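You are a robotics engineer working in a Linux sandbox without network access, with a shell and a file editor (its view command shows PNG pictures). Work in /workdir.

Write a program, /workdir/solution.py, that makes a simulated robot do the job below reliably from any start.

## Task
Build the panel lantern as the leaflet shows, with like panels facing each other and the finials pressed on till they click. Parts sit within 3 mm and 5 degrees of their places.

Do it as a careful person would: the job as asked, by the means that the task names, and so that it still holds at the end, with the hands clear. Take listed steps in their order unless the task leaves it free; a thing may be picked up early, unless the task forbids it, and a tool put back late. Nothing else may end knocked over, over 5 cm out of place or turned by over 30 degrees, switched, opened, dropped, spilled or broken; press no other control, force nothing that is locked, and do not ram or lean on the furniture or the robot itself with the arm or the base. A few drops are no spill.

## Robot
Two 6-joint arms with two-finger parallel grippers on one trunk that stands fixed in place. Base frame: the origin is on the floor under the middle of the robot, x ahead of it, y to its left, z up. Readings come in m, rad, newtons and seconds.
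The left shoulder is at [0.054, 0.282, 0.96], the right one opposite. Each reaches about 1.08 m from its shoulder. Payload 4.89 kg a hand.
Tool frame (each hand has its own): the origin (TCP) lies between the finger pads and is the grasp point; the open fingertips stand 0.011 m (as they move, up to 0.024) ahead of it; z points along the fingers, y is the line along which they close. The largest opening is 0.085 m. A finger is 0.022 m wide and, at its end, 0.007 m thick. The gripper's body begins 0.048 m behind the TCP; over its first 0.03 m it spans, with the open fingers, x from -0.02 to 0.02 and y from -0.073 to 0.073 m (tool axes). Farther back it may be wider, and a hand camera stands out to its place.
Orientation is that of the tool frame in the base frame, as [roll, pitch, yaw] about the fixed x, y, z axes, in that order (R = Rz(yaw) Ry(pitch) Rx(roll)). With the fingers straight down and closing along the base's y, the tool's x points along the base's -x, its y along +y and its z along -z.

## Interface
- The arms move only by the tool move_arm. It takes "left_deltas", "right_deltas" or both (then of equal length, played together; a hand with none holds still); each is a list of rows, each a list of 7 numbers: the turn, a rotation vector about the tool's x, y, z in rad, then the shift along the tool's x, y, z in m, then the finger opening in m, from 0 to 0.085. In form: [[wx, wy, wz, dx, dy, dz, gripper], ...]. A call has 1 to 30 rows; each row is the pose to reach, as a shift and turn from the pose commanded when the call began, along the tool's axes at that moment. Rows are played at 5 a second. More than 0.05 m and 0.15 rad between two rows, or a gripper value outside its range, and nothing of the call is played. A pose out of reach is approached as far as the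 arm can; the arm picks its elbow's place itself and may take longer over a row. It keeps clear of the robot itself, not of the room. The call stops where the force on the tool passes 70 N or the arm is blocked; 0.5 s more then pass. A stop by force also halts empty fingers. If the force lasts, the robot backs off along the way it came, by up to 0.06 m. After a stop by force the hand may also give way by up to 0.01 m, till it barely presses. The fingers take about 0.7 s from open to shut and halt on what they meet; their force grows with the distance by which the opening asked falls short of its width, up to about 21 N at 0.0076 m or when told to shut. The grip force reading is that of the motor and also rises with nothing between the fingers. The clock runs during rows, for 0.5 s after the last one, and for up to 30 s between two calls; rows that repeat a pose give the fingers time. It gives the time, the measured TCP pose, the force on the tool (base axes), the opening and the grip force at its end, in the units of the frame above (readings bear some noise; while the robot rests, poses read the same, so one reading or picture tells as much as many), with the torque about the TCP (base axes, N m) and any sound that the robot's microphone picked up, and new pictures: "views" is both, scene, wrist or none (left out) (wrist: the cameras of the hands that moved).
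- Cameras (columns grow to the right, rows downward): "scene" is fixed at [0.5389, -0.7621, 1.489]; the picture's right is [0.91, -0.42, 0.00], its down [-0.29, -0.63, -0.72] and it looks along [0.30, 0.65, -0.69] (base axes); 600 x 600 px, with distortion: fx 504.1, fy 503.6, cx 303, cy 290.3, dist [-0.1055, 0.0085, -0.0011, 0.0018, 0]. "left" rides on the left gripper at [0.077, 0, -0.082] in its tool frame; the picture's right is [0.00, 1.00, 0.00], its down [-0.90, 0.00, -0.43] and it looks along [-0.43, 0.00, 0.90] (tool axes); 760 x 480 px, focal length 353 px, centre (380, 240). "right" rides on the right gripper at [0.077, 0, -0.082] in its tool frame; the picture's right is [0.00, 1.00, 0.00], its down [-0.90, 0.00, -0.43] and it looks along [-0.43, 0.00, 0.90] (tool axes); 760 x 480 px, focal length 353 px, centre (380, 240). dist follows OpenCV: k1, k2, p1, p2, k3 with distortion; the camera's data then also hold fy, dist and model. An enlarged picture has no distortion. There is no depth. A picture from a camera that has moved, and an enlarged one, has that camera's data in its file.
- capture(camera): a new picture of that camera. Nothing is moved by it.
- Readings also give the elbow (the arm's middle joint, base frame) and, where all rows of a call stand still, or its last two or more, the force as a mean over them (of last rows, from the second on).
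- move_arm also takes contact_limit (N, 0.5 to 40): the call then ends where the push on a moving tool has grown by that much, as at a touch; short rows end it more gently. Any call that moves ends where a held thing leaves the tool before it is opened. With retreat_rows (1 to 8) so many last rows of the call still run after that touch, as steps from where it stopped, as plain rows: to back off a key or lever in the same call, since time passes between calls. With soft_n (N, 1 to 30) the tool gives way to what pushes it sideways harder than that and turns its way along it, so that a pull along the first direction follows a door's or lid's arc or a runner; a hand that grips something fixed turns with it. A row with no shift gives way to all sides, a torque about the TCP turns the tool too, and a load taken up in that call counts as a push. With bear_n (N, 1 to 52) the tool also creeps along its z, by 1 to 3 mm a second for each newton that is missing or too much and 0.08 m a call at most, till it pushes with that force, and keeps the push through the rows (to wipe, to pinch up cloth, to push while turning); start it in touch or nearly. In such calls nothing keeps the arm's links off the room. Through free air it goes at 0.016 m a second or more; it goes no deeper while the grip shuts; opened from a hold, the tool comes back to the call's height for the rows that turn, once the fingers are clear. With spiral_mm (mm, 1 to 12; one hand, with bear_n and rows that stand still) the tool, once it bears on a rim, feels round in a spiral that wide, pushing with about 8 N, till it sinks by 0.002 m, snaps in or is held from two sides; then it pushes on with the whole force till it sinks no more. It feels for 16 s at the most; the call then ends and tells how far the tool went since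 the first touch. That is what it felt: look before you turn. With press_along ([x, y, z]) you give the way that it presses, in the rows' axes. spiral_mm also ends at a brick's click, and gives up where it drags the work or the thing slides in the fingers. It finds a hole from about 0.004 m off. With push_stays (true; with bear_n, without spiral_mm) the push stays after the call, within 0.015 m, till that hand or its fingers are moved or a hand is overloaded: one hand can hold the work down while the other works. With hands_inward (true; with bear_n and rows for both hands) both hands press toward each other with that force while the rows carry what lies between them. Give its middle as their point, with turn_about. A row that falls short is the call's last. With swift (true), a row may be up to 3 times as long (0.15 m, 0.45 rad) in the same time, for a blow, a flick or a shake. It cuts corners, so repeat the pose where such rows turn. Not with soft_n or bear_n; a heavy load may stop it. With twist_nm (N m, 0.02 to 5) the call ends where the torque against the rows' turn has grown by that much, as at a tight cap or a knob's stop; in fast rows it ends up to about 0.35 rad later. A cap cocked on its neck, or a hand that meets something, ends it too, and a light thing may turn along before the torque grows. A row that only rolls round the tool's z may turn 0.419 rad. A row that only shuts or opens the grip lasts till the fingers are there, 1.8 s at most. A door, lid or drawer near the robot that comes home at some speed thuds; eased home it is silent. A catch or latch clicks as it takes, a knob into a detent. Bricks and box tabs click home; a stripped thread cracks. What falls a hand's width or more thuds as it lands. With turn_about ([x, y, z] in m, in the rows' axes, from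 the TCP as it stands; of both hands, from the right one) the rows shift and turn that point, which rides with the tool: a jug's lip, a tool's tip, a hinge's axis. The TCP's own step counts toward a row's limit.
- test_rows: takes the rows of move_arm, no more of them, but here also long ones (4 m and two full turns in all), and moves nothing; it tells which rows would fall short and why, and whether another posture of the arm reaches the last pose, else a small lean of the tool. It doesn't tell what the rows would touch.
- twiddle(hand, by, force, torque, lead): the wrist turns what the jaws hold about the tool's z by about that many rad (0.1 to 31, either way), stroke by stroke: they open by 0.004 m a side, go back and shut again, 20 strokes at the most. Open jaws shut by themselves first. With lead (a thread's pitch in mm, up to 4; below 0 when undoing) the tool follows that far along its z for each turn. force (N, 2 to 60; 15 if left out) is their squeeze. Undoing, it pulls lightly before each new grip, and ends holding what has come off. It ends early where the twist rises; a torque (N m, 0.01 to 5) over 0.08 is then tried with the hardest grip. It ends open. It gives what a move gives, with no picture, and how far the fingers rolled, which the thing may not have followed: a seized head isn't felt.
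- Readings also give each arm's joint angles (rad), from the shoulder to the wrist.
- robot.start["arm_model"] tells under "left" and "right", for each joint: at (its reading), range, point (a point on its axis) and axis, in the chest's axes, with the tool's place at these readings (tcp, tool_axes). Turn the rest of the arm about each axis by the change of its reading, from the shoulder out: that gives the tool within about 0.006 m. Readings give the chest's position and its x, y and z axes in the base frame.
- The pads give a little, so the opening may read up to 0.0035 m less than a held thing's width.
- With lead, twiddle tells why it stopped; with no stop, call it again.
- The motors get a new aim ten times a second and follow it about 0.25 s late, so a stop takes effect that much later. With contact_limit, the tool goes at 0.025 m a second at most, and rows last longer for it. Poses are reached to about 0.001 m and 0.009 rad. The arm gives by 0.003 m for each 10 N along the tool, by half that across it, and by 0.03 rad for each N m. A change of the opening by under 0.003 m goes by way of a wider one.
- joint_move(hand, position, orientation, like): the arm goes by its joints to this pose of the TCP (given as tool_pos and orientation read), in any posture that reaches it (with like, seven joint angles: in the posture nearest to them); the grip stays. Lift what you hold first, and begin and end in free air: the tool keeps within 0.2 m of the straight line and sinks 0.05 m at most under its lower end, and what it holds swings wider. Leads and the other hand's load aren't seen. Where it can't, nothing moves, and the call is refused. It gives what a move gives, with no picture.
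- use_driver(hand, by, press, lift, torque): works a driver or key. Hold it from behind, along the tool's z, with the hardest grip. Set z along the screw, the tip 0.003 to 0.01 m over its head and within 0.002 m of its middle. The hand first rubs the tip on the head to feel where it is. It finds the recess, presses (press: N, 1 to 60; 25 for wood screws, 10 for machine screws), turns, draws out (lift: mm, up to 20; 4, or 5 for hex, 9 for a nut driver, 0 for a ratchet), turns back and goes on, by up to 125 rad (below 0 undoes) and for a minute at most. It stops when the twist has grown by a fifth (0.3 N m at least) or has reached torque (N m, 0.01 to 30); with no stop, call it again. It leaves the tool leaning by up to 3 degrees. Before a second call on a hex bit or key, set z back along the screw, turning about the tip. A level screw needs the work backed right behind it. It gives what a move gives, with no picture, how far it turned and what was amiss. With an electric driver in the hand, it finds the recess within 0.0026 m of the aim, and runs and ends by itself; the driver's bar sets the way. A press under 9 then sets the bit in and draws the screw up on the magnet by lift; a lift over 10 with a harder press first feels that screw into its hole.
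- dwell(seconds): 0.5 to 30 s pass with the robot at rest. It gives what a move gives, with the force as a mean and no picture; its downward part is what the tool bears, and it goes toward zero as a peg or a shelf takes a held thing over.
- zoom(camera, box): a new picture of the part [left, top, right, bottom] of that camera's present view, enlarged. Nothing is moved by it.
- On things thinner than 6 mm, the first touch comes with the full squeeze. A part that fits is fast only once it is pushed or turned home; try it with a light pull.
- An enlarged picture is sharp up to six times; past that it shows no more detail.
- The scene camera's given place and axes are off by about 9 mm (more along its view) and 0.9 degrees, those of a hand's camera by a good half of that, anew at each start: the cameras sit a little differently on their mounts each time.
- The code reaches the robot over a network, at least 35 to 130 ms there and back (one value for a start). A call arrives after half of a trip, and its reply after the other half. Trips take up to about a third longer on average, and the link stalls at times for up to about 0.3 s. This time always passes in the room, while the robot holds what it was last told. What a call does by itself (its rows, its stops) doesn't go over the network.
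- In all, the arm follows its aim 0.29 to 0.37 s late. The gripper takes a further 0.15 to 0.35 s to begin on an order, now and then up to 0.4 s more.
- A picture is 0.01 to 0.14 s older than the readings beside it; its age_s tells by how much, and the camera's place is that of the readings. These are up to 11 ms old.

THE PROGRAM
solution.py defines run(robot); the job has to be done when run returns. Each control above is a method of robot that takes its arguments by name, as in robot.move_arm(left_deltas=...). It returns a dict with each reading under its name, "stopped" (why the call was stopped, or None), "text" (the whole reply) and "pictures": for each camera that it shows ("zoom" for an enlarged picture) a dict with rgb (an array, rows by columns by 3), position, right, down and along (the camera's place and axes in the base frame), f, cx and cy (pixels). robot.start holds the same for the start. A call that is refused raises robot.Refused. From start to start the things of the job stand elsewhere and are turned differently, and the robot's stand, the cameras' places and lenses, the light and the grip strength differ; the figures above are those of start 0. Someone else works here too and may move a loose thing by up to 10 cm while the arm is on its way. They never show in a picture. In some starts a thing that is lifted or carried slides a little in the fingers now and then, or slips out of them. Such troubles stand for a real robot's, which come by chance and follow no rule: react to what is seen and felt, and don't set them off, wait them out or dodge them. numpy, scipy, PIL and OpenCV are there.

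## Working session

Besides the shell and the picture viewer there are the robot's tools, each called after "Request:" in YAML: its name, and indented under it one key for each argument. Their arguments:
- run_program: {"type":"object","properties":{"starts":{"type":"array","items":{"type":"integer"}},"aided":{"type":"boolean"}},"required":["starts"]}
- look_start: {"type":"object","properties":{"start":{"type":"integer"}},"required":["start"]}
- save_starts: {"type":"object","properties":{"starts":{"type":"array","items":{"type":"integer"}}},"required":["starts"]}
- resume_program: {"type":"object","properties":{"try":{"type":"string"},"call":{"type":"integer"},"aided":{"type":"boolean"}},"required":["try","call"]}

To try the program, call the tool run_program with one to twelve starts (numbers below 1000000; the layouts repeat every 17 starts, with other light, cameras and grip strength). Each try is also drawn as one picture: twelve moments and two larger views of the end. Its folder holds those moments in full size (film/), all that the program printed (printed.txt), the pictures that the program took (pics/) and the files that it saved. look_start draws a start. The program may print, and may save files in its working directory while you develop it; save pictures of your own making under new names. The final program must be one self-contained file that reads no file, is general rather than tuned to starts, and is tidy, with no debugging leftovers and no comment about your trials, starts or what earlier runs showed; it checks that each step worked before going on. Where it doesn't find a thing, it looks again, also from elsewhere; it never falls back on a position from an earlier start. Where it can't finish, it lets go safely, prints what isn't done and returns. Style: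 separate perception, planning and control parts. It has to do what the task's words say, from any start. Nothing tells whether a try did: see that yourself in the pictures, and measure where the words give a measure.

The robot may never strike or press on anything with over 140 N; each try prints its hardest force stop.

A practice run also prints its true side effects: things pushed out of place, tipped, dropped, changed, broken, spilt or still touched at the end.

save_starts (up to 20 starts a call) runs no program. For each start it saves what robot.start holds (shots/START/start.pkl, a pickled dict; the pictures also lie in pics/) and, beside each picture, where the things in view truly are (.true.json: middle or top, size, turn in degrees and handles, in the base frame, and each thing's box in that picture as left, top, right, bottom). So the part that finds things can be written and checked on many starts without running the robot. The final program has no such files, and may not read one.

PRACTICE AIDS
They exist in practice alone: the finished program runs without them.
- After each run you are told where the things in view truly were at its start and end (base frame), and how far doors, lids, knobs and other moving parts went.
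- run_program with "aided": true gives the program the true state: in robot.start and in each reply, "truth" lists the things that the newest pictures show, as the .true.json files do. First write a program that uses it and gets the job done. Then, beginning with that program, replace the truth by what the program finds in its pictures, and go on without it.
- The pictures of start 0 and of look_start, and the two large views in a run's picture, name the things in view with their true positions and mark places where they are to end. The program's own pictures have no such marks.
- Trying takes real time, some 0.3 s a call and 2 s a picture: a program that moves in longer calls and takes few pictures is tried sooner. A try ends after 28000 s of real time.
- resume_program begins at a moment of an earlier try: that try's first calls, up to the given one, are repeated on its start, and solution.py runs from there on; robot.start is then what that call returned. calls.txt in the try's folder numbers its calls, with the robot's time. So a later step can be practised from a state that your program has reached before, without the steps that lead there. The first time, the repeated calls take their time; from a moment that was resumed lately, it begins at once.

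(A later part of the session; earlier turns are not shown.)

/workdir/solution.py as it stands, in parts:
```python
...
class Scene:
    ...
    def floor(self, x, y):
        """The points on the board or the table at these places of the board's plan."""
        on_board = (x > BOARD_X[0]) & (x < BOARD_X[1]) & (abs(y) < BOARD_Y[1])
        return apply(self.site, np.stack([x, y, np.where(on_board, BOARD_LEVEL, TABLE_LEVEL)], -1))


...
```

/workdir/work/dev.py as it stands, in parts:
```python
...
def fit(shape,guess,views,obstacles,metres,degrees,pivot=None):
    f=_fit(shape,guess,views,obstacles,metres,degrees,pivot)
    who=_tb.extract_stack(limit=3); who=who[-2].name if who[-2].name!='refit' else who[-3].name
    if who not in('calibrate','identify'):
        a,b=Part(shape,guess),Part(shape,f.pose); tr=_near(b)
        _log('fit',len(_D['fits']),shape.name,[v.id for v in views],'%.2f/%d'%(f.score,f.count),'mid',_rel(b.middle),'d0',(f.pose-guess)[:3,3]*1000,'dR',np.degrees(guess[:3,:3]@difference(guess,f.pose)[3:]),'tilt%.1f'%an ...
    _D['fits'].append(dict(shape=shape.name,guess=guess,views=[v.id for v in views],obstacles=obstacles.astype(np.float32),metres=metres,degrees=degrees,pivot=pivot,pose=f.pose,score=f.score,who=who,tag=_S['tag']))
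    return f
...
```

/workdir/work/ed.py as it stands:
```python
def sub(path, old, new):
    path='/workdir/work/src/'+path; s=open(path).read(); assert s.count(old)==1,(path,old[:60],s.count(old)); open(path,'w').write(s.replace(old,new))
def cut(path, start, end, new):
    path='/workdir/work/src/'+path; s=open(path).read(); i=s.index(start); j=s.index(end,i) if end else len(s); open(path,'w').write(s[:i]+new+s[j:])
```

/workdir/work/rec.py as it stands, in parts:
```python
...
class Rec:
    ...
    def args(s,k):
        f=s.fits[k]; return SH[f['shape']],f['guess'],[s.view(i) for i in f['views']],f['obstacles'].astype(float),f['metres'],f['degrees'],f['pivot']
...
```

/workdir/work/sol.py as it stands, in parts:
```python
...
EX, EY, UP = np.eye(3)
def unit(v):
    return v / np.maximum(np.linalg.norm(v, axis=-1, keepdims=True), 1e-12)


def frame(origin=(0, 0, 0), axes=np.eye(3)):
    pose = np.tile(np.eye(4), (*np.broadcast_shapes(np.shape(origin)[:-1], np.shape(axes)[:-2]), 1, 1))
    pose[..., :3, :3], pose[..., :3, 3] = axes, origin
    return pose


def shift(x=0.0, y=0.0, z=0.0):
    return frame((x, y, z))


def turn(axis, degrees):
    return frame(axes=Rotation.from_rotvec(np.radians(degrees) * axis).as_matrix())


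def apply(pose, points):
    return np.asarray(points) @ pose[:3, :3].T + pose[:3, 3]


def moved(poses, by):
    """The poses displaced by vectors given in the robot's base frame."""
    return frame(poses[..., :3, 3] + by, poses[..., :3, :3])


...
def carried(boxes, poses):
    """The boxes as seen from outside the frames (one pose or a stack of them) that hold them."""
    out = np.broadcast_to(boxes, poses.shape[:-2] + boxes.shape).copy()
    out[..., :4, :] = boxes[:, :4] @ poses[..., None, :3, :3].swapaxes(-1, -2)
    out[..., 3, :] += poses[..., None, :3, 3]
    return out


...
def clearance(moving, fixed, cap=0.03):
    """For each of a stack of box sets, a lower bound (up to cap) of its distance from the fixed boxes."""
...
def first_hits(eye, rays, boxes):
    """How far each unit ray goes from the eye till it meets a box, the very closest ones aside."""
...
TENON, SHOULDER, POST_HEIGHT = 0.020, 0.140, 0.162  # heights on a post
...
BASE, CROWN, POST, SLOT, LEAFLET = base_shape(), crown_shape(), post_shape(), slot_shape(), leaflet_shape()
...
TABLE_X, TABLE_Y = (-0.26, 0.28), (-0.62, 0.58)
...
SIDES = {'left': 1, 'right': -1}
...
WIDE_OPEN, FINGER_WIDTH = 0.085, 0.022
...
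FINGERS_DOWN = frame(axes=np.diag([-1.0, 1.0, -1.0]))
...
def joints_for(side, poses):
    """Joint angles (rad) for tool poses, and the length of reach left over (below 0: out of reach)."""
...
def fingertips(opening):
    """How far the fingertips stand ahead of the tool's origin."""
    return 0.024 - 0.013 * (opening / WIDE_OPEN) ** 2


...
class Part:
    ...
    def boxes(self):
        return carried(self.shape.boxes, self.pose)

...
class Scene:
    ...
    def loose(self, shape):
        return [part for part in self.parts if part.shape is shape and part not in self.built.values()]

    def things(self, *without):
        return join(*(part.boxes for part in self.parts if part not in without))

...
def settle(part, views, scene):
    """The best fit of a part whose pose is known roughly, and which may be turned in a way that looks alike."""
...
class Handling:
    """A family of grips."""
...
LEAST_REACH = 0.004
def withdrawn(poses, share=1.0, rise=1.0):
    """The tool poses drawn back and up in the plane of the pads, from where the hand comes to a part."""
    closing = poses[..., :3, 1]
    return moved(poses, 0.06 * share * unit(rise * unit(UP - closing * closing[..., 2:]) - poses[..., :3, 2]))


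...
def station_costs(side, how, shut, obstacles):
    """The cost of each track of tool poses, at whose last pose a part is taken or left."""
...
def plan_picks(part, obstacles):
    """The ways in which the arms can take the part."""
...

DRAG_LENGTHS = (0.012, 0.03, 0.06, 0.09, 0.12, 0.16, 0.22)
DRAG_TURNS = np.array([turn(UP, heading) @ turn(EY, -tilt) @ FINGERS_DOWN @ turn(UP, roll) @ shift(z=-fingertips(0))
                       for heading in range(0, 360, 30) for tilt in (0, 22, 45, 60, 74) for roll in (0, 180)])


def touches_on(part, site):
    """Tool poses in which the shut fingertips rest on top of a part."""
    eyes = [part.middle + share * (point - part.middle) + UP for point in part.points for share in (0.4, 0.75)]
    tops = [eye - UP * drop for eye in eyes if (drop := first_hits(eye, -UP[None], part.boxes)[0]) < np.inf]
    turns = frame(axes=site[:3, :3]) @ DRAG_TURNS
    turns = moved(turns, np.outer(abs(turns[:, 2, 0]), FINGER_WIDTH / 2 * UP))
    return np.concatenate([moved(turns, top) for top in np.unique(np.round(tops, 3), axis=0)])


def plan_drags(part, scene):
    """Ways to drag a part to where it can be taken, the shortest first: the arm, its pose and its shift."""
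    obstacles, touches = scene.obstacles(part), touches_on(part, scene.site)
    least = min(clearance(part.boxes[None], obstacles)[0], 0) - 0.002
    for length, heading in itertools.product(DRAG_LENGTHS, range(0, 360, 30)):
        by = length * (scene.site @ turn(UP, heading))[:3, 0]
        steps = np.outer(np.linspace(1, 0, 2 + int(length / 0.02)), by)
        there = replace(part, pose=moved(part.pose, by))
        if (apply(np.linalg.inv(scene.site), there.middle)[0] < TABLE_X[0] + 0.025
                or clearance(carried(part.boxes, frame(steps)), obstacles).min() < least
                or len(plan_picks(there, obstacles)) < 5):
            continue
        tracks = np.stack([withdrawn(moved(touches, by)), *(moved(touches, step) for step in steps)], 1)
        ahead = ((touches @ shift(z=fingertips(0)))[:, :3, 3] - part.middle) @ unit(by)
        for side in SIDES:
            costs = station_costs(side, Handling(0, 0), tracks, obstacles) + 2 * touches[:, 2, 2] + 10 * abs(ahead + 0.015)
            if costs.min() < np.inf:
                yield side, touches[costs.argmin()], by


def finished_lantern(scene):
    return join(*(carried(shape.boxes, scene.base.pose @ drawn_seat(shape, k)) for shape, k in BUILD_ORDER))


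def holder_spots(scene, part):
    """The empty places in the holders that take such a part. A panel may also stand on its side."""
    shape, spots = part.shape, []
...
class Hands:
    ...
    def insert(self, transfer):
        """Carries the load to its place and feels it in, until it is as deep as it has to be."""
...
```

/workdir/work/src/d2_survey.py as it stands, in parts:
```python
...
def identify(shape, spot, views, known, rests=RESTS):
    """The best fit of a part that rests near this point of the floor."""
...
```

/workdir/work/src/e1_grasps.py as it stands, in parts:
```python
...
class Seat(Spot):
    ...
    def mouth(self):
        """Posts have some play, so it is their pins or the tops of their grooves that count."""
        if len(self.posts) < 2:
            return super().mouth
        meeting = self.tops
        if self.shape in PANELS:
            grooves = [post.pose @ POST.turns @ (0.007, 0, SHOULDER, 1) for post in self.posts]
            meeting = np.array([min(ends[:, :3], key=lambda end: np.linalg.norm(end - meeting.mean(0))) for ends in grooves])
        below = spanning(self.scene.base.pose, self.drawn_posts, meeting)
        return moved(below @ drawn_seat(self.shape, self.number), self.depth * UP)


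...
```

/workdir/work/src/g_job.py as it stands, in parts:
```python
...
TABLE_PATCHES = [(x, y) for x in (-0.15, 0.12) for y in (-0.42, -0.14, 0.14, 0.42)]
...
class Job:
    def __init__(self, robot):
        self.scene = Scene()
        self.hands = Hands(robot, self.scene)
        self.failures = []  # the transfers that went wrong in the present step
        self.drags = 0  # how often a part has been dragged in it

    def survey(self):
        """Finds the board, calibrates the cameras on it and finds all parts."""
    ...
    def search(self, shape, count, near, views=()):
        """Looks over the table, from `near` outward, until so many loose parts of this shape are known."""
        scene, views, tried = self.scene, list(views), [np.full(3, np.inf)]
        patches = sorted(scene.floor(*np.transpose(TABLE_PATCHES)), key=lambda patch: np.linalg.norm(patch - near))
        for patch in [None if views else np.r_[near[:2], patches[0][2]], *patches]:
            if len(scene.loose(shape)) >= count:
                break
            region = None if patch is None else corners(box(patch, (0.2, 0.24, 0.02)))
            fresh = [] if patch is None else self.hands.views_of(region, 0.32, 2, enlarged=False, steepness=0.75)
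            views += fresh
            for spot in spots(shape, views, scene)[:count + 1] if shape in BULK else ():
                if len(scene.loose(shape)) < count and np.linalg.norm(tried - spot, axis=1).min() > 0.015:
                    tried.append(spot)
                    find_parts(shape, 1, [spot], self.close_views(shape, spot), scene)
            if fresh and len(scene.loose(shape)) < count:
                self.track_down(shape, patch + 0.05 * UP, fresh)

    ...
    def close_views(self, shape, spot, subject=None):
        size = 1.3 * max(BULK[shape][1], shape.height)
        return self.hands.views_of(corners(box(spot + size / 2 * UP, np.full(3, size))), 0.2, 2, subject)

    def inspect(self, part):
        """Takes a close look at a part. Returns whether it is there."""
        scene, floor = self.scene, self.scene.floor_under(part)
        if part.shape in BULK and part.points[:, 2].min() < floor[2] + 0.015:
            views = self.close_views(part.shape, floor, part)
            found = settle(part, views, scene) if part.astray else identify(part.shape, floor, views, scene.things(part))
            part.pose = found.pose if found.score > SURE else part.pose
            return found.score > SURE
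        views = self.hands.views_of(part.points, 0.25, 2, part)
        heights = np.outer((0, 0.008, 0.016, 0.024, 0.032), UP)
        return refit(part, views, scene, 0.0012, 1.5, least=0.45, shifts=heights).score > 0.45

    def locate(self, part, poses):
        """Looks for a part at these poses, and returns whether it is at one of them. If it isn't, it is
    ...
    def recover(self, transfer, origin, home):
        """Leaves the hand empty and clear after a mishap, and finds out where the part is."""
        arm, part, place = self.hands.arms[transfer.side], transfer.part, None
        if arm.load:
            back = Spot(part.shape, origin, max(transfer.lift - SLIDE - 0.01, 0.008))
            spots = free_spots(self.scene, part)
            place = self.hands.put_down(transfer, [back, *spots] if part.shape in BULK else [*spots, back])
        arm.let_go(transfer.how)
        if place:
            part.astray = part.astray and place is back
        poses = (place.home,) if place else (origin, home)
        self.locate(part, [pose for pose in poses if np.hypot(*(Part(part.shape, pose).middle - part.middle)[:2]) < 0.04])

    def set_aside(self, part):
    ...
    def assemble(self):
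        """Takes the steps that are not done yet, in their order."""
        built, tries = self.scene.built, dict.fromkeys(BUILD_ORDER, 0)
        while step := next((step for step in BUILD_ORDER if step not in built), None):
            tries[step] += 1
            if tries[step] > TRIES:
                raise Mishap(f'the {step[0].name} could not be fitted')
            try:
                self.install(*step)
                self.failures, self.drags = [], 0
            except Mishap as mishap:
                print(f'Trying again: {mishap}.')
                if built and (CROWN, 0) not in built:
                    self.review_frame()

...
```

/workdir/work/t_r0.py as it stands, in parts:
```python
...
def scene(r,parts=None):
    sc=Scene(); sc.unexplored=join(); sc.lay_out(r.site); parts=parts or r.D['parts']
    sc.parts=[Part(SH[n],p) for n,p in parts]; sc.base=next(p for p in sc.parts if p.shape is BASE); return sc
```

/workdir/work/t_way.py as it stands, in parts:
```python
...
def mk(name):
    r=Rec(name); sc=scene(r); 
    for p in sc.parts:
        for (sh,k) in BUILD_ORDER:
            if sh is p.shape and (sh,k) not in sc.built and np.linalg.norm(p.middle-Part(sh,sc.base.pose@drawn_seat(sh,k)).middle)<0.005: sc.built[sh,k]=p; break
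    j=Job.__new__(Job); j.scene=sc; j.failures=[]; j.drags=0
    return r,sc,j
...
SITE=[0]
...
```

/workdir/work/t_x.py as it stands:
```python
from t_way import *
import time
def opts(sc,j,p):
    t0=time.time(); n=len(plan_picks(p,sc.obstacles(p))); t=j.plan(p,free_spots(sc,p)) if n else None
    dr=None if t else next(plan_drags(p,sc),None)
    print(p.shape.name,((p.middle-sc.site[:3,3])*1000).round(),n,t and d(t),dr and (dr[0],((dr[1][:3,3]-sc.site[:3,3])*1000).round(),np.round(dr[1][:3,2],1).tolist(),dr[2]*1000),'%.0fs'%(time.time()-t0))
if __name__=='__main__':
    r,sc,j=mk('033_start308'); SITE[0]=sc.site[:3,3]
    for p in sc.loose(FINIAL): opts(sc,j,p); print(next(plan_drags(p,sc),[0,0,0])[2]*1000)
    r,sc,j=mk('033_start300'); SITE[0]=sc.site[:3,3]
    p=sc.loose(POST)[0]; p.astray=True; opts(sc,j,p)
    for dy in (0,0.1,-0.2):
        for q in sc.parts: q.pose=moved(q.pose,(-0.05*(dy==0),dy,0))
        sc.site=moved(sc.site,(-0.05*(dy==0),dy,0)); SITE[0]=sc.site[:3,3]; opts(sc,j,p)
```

```bash
cd /workdir/work; python3 - <<'E'
from ed import *
cut('e1_grasps.py','DRAG_LENGTHS =','def finished_lantern','''DRAG_LENGTHS = (0.012, 0.03, 0.06, 0.09, 0.12, 0.16, 0.22)
DRAG_TURNS = np.array([turn(UP, heading) @ turn(EY, -tilt) @ FINGERS_DOWN @ turn(UP, roll) @ shift(z=-fingertips(0))
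                       for tilt in (0, 20, 32, 42, 52, 62, 74) for heading in range(0, 360, 10 if tilt else 360)
                       for roll in range(0, 360, 45)])
SHUT_HAND = Handling(0, 0)


def touches_on(part, side, obstacles):
    """Tool poses in which an arm's shut fingertips rest on top of a part."""
    eyes = [part.middle + share * (point - part.middle) + UP for point in part.points for share in (0.4, 0.75)]
    tops = [eye - UP * drop for eye in eyes if (drop := first_hits(eye, -UP[None], part.boxes)[0]) < np.inf]
    turns = moved(DRAG_TURNS, np.outer(abs(DRAG_TURNS[:, 2, :2]) @ (FINGER_WIDTH / 2, 0.007), UP))
    touches = np.concatenate([moved(turns, top) for top in np.unique(np.round(tops, 3), axis=0)])
    touches = np.random.default_rng(0).permutation(touches[joints_for(side, touches)[1] > LEAST_REACH])[:6000]
    return touches[np.isfinite(station_costs(side, SHUT_HAND, touches[:, None], obstacles))][:400]


def plan_drags(part, scene):
    """Ways to drag a part to where it can be taken, the shortest first: the arm, its pose and its shift."""
    obstacles = scene.obstacles(part)
    options = {side: touches for side in SIDES if len(touches := touches_on(part, side, obstacles))}
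    least = min(clearance(part.boxes[None], obstacles)[0], 0) - 0.002
    for length, heading in itertools.product(DRAG_LENGTHS, range(0, 360, 30)) if options else ():
        by = length * (scene.site @ turn(UP, heading))[:3, 0]
        steps = np.outer(np.linspace(1, 0, 2 + int(length / 0.02)), by)
        there = replace(part, pose=moved(part.pose, by))
        if (apply(np.linalg.inv(scene.site), there.middle)[0] < TABLE_X[0] + 0.025
                or clearance(carried(part.boxes, frame(steps)), obstacles).min() < least
                or len(plan_picks(there, obstacles)) < 5):
            continue
        for side, touches in options.items():
            tracks = np.stack([withdrawn(moved(touches, by)), *(moved(touches, step) for step in steps)], 1)
            ahead = ((touches @ shift(z=fingertips(0)))[:, :3, 3] - part.middle) @ unit(by)
            costs = station_costs(side, SHUT_HAND, tracks, obstacles) + 10 * abs(ahead + 0.015)
            costs += 2 * touches[:, 2, 2] + abs(touches[:, 2, 1])
            if costs.min() < np.inf:
                yield side, touches[costs.argmin()], by


''')
E
python3 build.py; cat > t_behind.py <<'E'
from t_x import *
import sol
for name in ('034_start314','033_start300'):
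    r,sc,j=mk(name); SITE[0]=sc.site[:3,3]
    p=sc.loose(POST)[0]; p.astray=True
    for k in (None,1,0,2):
        if k is not None: sc.parts.remove(sc.built[POST,k])
        print(name,k,[len(touches_on(p,s,sc.obstacles(p))) for s in SIDES]); opts(sc,j,p)
E
python3 t_behind.py
```

```text
034_start314 None [7, 6]
post [154. -28. -29.] 0 None ('left', array([139.,  47.,   7.]), [0.2, -0.6, -0.7], array([  0.3, 160. ,   0.1])) 9s
034_start314 1 [377, 6]
post [154. -28. -29.] 0 None ('left', array([145., -18.,   6.]), [0.3, -0.4, -0.8], array([  0.3, 160. ,   0.1])) 8s
034_start314 0 [400, 31]
post [154. -28. -29.] 0 None ('left', array([145., -18.,   6.]), [0.3, -0.4, -0.8], array([  0.3, 160. ,   0.1])) 7s
034_start314 2 [400, 33]
post [154. -28. -29.] 0 None ('left', array([145., -18.,   6.]), [0.3, -0.4, -0.8], array([  0.3, 160. ,   0.1])) 7s
033_start300 None [0, 0]
post [128.   2. -28.] 0 None None 1s
033_start300 1 [14, 0]
post [128.   2. -28.] 0 None None 4s
033_start300 0 [14, 25]
post [128.   2. -28.] 0 None None 4s
033_start300 2 [14, 25]
post [128.   2. -28.] 0 None None 4s
```

```bash
cd /workdir/work; python3 - <<'E'
from ed import *
sub('g_job.py',"            tries[step] += 1\n","            tries[step] += 1 if self.scene.loose(step[0]) else 3  # a search of the table takes long\n")
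sub('g_job.py',"""        patches = sorted(scene.floor(*np.transpose(TABLE_PATCHES)), key=lambda patch: np.linalg.norm(patch - near))
""","""        plan = np.transpose(TABLE_PATCHES) + self.random.uniform(-0.03, 0.03, (2, 1))
        patches = sorted(scene.floor(*plan), key=lambda patch: np.linalg.norm(patch - near))
""")
sub('g_job.py',"""        self.drags = 0  # how often a part has been dragged in it
""","""        self.drags = 0  # how often a part has been dragged in it
        self.random = np.random.default_rng(0)  # so that a second search looks from other places
""")
E
python3 build.py x; awk 'length>120{print FILENAME":"FNR": "$0}' src/*.py
cat > unused.py <<'E'
import ast,re,sys
s=open('/workdir/solution.py').read(); t=ast.parse(s)
names=set()
for n in ast.walk(t):
    if isinstance(n,(ast.FunctionDef,ast.ClassDef)): names.add(n.name)
    if isinstance(n,ast.Name) and isinstance(n.ctx,ast.Store): names.add(n.id)
    if isinstance(n,ast.arg): names.add(n.arg)
    if isinstance(n,ast.Attribute) and isinstance(n.ctx,ast.Store): names.add(n.attr)
    if isinstance(n,ast.alias): names.add(n.asname or n.name)
print([n for n in names if len(re.findall(r'\b'+n+r'\b',s))<2])
for f in ast.walk(t):
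    if isinstance(f,ast.FunctionDef):
        st={n.id for n in ast.walk(f) if isinstance(n,ast.Name) and isinstance(n.ctx,ast.Store)}|{a.arg for a in f.args.args}
        ld={n.id for n in ast.walk(f) if isinstance(n,ast.Name) and isinstance(n.ctx,ast.Load)}
        u=st-ld-{'_','self'}
        if u: print(f.name,u)
E
python3 unused.py
```

```text
src/d2_survey.py:67:     sheet = np.array([(0.59 * up, 0.21 * across, 0.81 * up) for up in (0.012, 0.05, 0.12) for across in (-0.93, 0, 0.93)])
src/d2_survey.py:80:     return Part(LEAFLET, fit(LEAFLET, poses[votes.argmax()], views, scene.things(), (0.01, 0.01, 0.001), (0.1, 0.1, 3)).pose)
src/e1_grasps.py:116:             meeting = np.array([min(ends[:, :3], key=lambda end: np.linalg.norm(end - meeting.mean(0))) for ends in grooves])
src/e1_grasps.py:176:     POST: handling(POST, 0.018, range(45, 136, 15), (0.09, 0.115, 0.07, 0.05, 0.03), (0.004, -0.001), spare=0.009, toll=1),
src/g_job.py:112:             found = settle(part, views, scene) if part.astray else identify(part.shape, floor, views, scene.things(part))
src/g_job.py:191:         self.locate(part, [pose for pose in poses if np.hypot(*(Part(part.shape, pose).middle - part.middle)[:2]) < 0.04])
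[]
```

```bash
cd /workdir/work; python3 - <<'E'
from ed import *
sub('d2_survey.py',"    sheet = np.array([(0.59 * up, 0.21 * across, 0.81 * up) for up in (0.012, 0.05, 0.12) for across in (-0.93, 0, 0.93)])","    sheet = np.array([(0.59 * up, y, 0.81 * up) for up in (0.012, 0.05, 0.12) for y in (-0.195, 0, 0.195)])")
sub('d2_survey.py',"    return Part(LEAFLET, fit(LEAFLET, poses[votes.argmax()], views, scene.things(), (0.01, 0.01, 0.001), (0.1, 0.1, 3)).pose)","    found = fit(LEAFLET, poses[votes.argmax()], views, scene.things(), (0.01, 0.01, 0.001), (0.1, 0.1, 3))\n    return Part(LEAFLET, found.pose)")
sub('e1_grasps.py',"""            grooves = [post.pose @ POST.turns @ (0.007, 0, SHOULDER, 1) for post in self.posts]
            meeting = np.array([min(ends[:, :3], key=lambda end: np.linalg.norm(end - meeting.mean(0))) for ends in grooves])
""","""            grooves = [(post.pose @ POST.turns @ (0.007, 0, SHOULDER, 1))[:, :3] for post in self.posts]
            meeting = np.array([ends[np.linalg.norm(ends - meeting.mean(0), axis=1).argmin()] for ends in grooves])
""")
sub('e1_grasps.py',"(0.09, 0.115, 0.07, 0.05, 0.03), (0.004, -0.001), spare=0.009, toll=1),","(0.09, 0.115, 0.07, 0.05, 0.03), (0.004, -0.001),\n                   spare=0.009, toll=1),")
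sub('g_job.py',"""            views = self.close_views(part.shape, floor, part)
            found = settle(part, views, scene) if part.astray else identify(part.shape, floor, views, scene.things(part))
""","""            views, known = self.close_views(part.shape, floor, part), scene.things(part)
            found = settle(part, views, scene) if part.astray else identify(part.shape, floor, views, known)
""")
sub('g_job.py',"""        poses = (place.home,) if place else (origin, home)
        self.locate(part, [pose for pose in poses if np.hypot(*(Part(part.shape, pose).middle - part.middle)[:2]) < 0.04])
""","""        guesses = [Part(part.shape, pose) for pose in ([place.home] if place else [origin, home])]
        self.locate(part, [guess.pose for guess in guesses if np.hypot(*(guess.middle - part.middle)[:2]) < 0.04])
""")
E
echo "_DROP.update(panel=(0.15,1),post=(0.2,1),crown=(0.2,1),finial=(0.15,1),candle=(0.5,1),chimney=(0.35,1),diffuser=(0.5,1)); _CAP=3000; _SEED=5" > x_inj.py
python3 build.py x dev.py x_inj.py; awk 'length>120{print FILENAME":"FNR": "$0}' src/*.py; python3 -c "import sys; sys.path.insert(0,'/workdir'); import solution"
```

```text
(no output)
```

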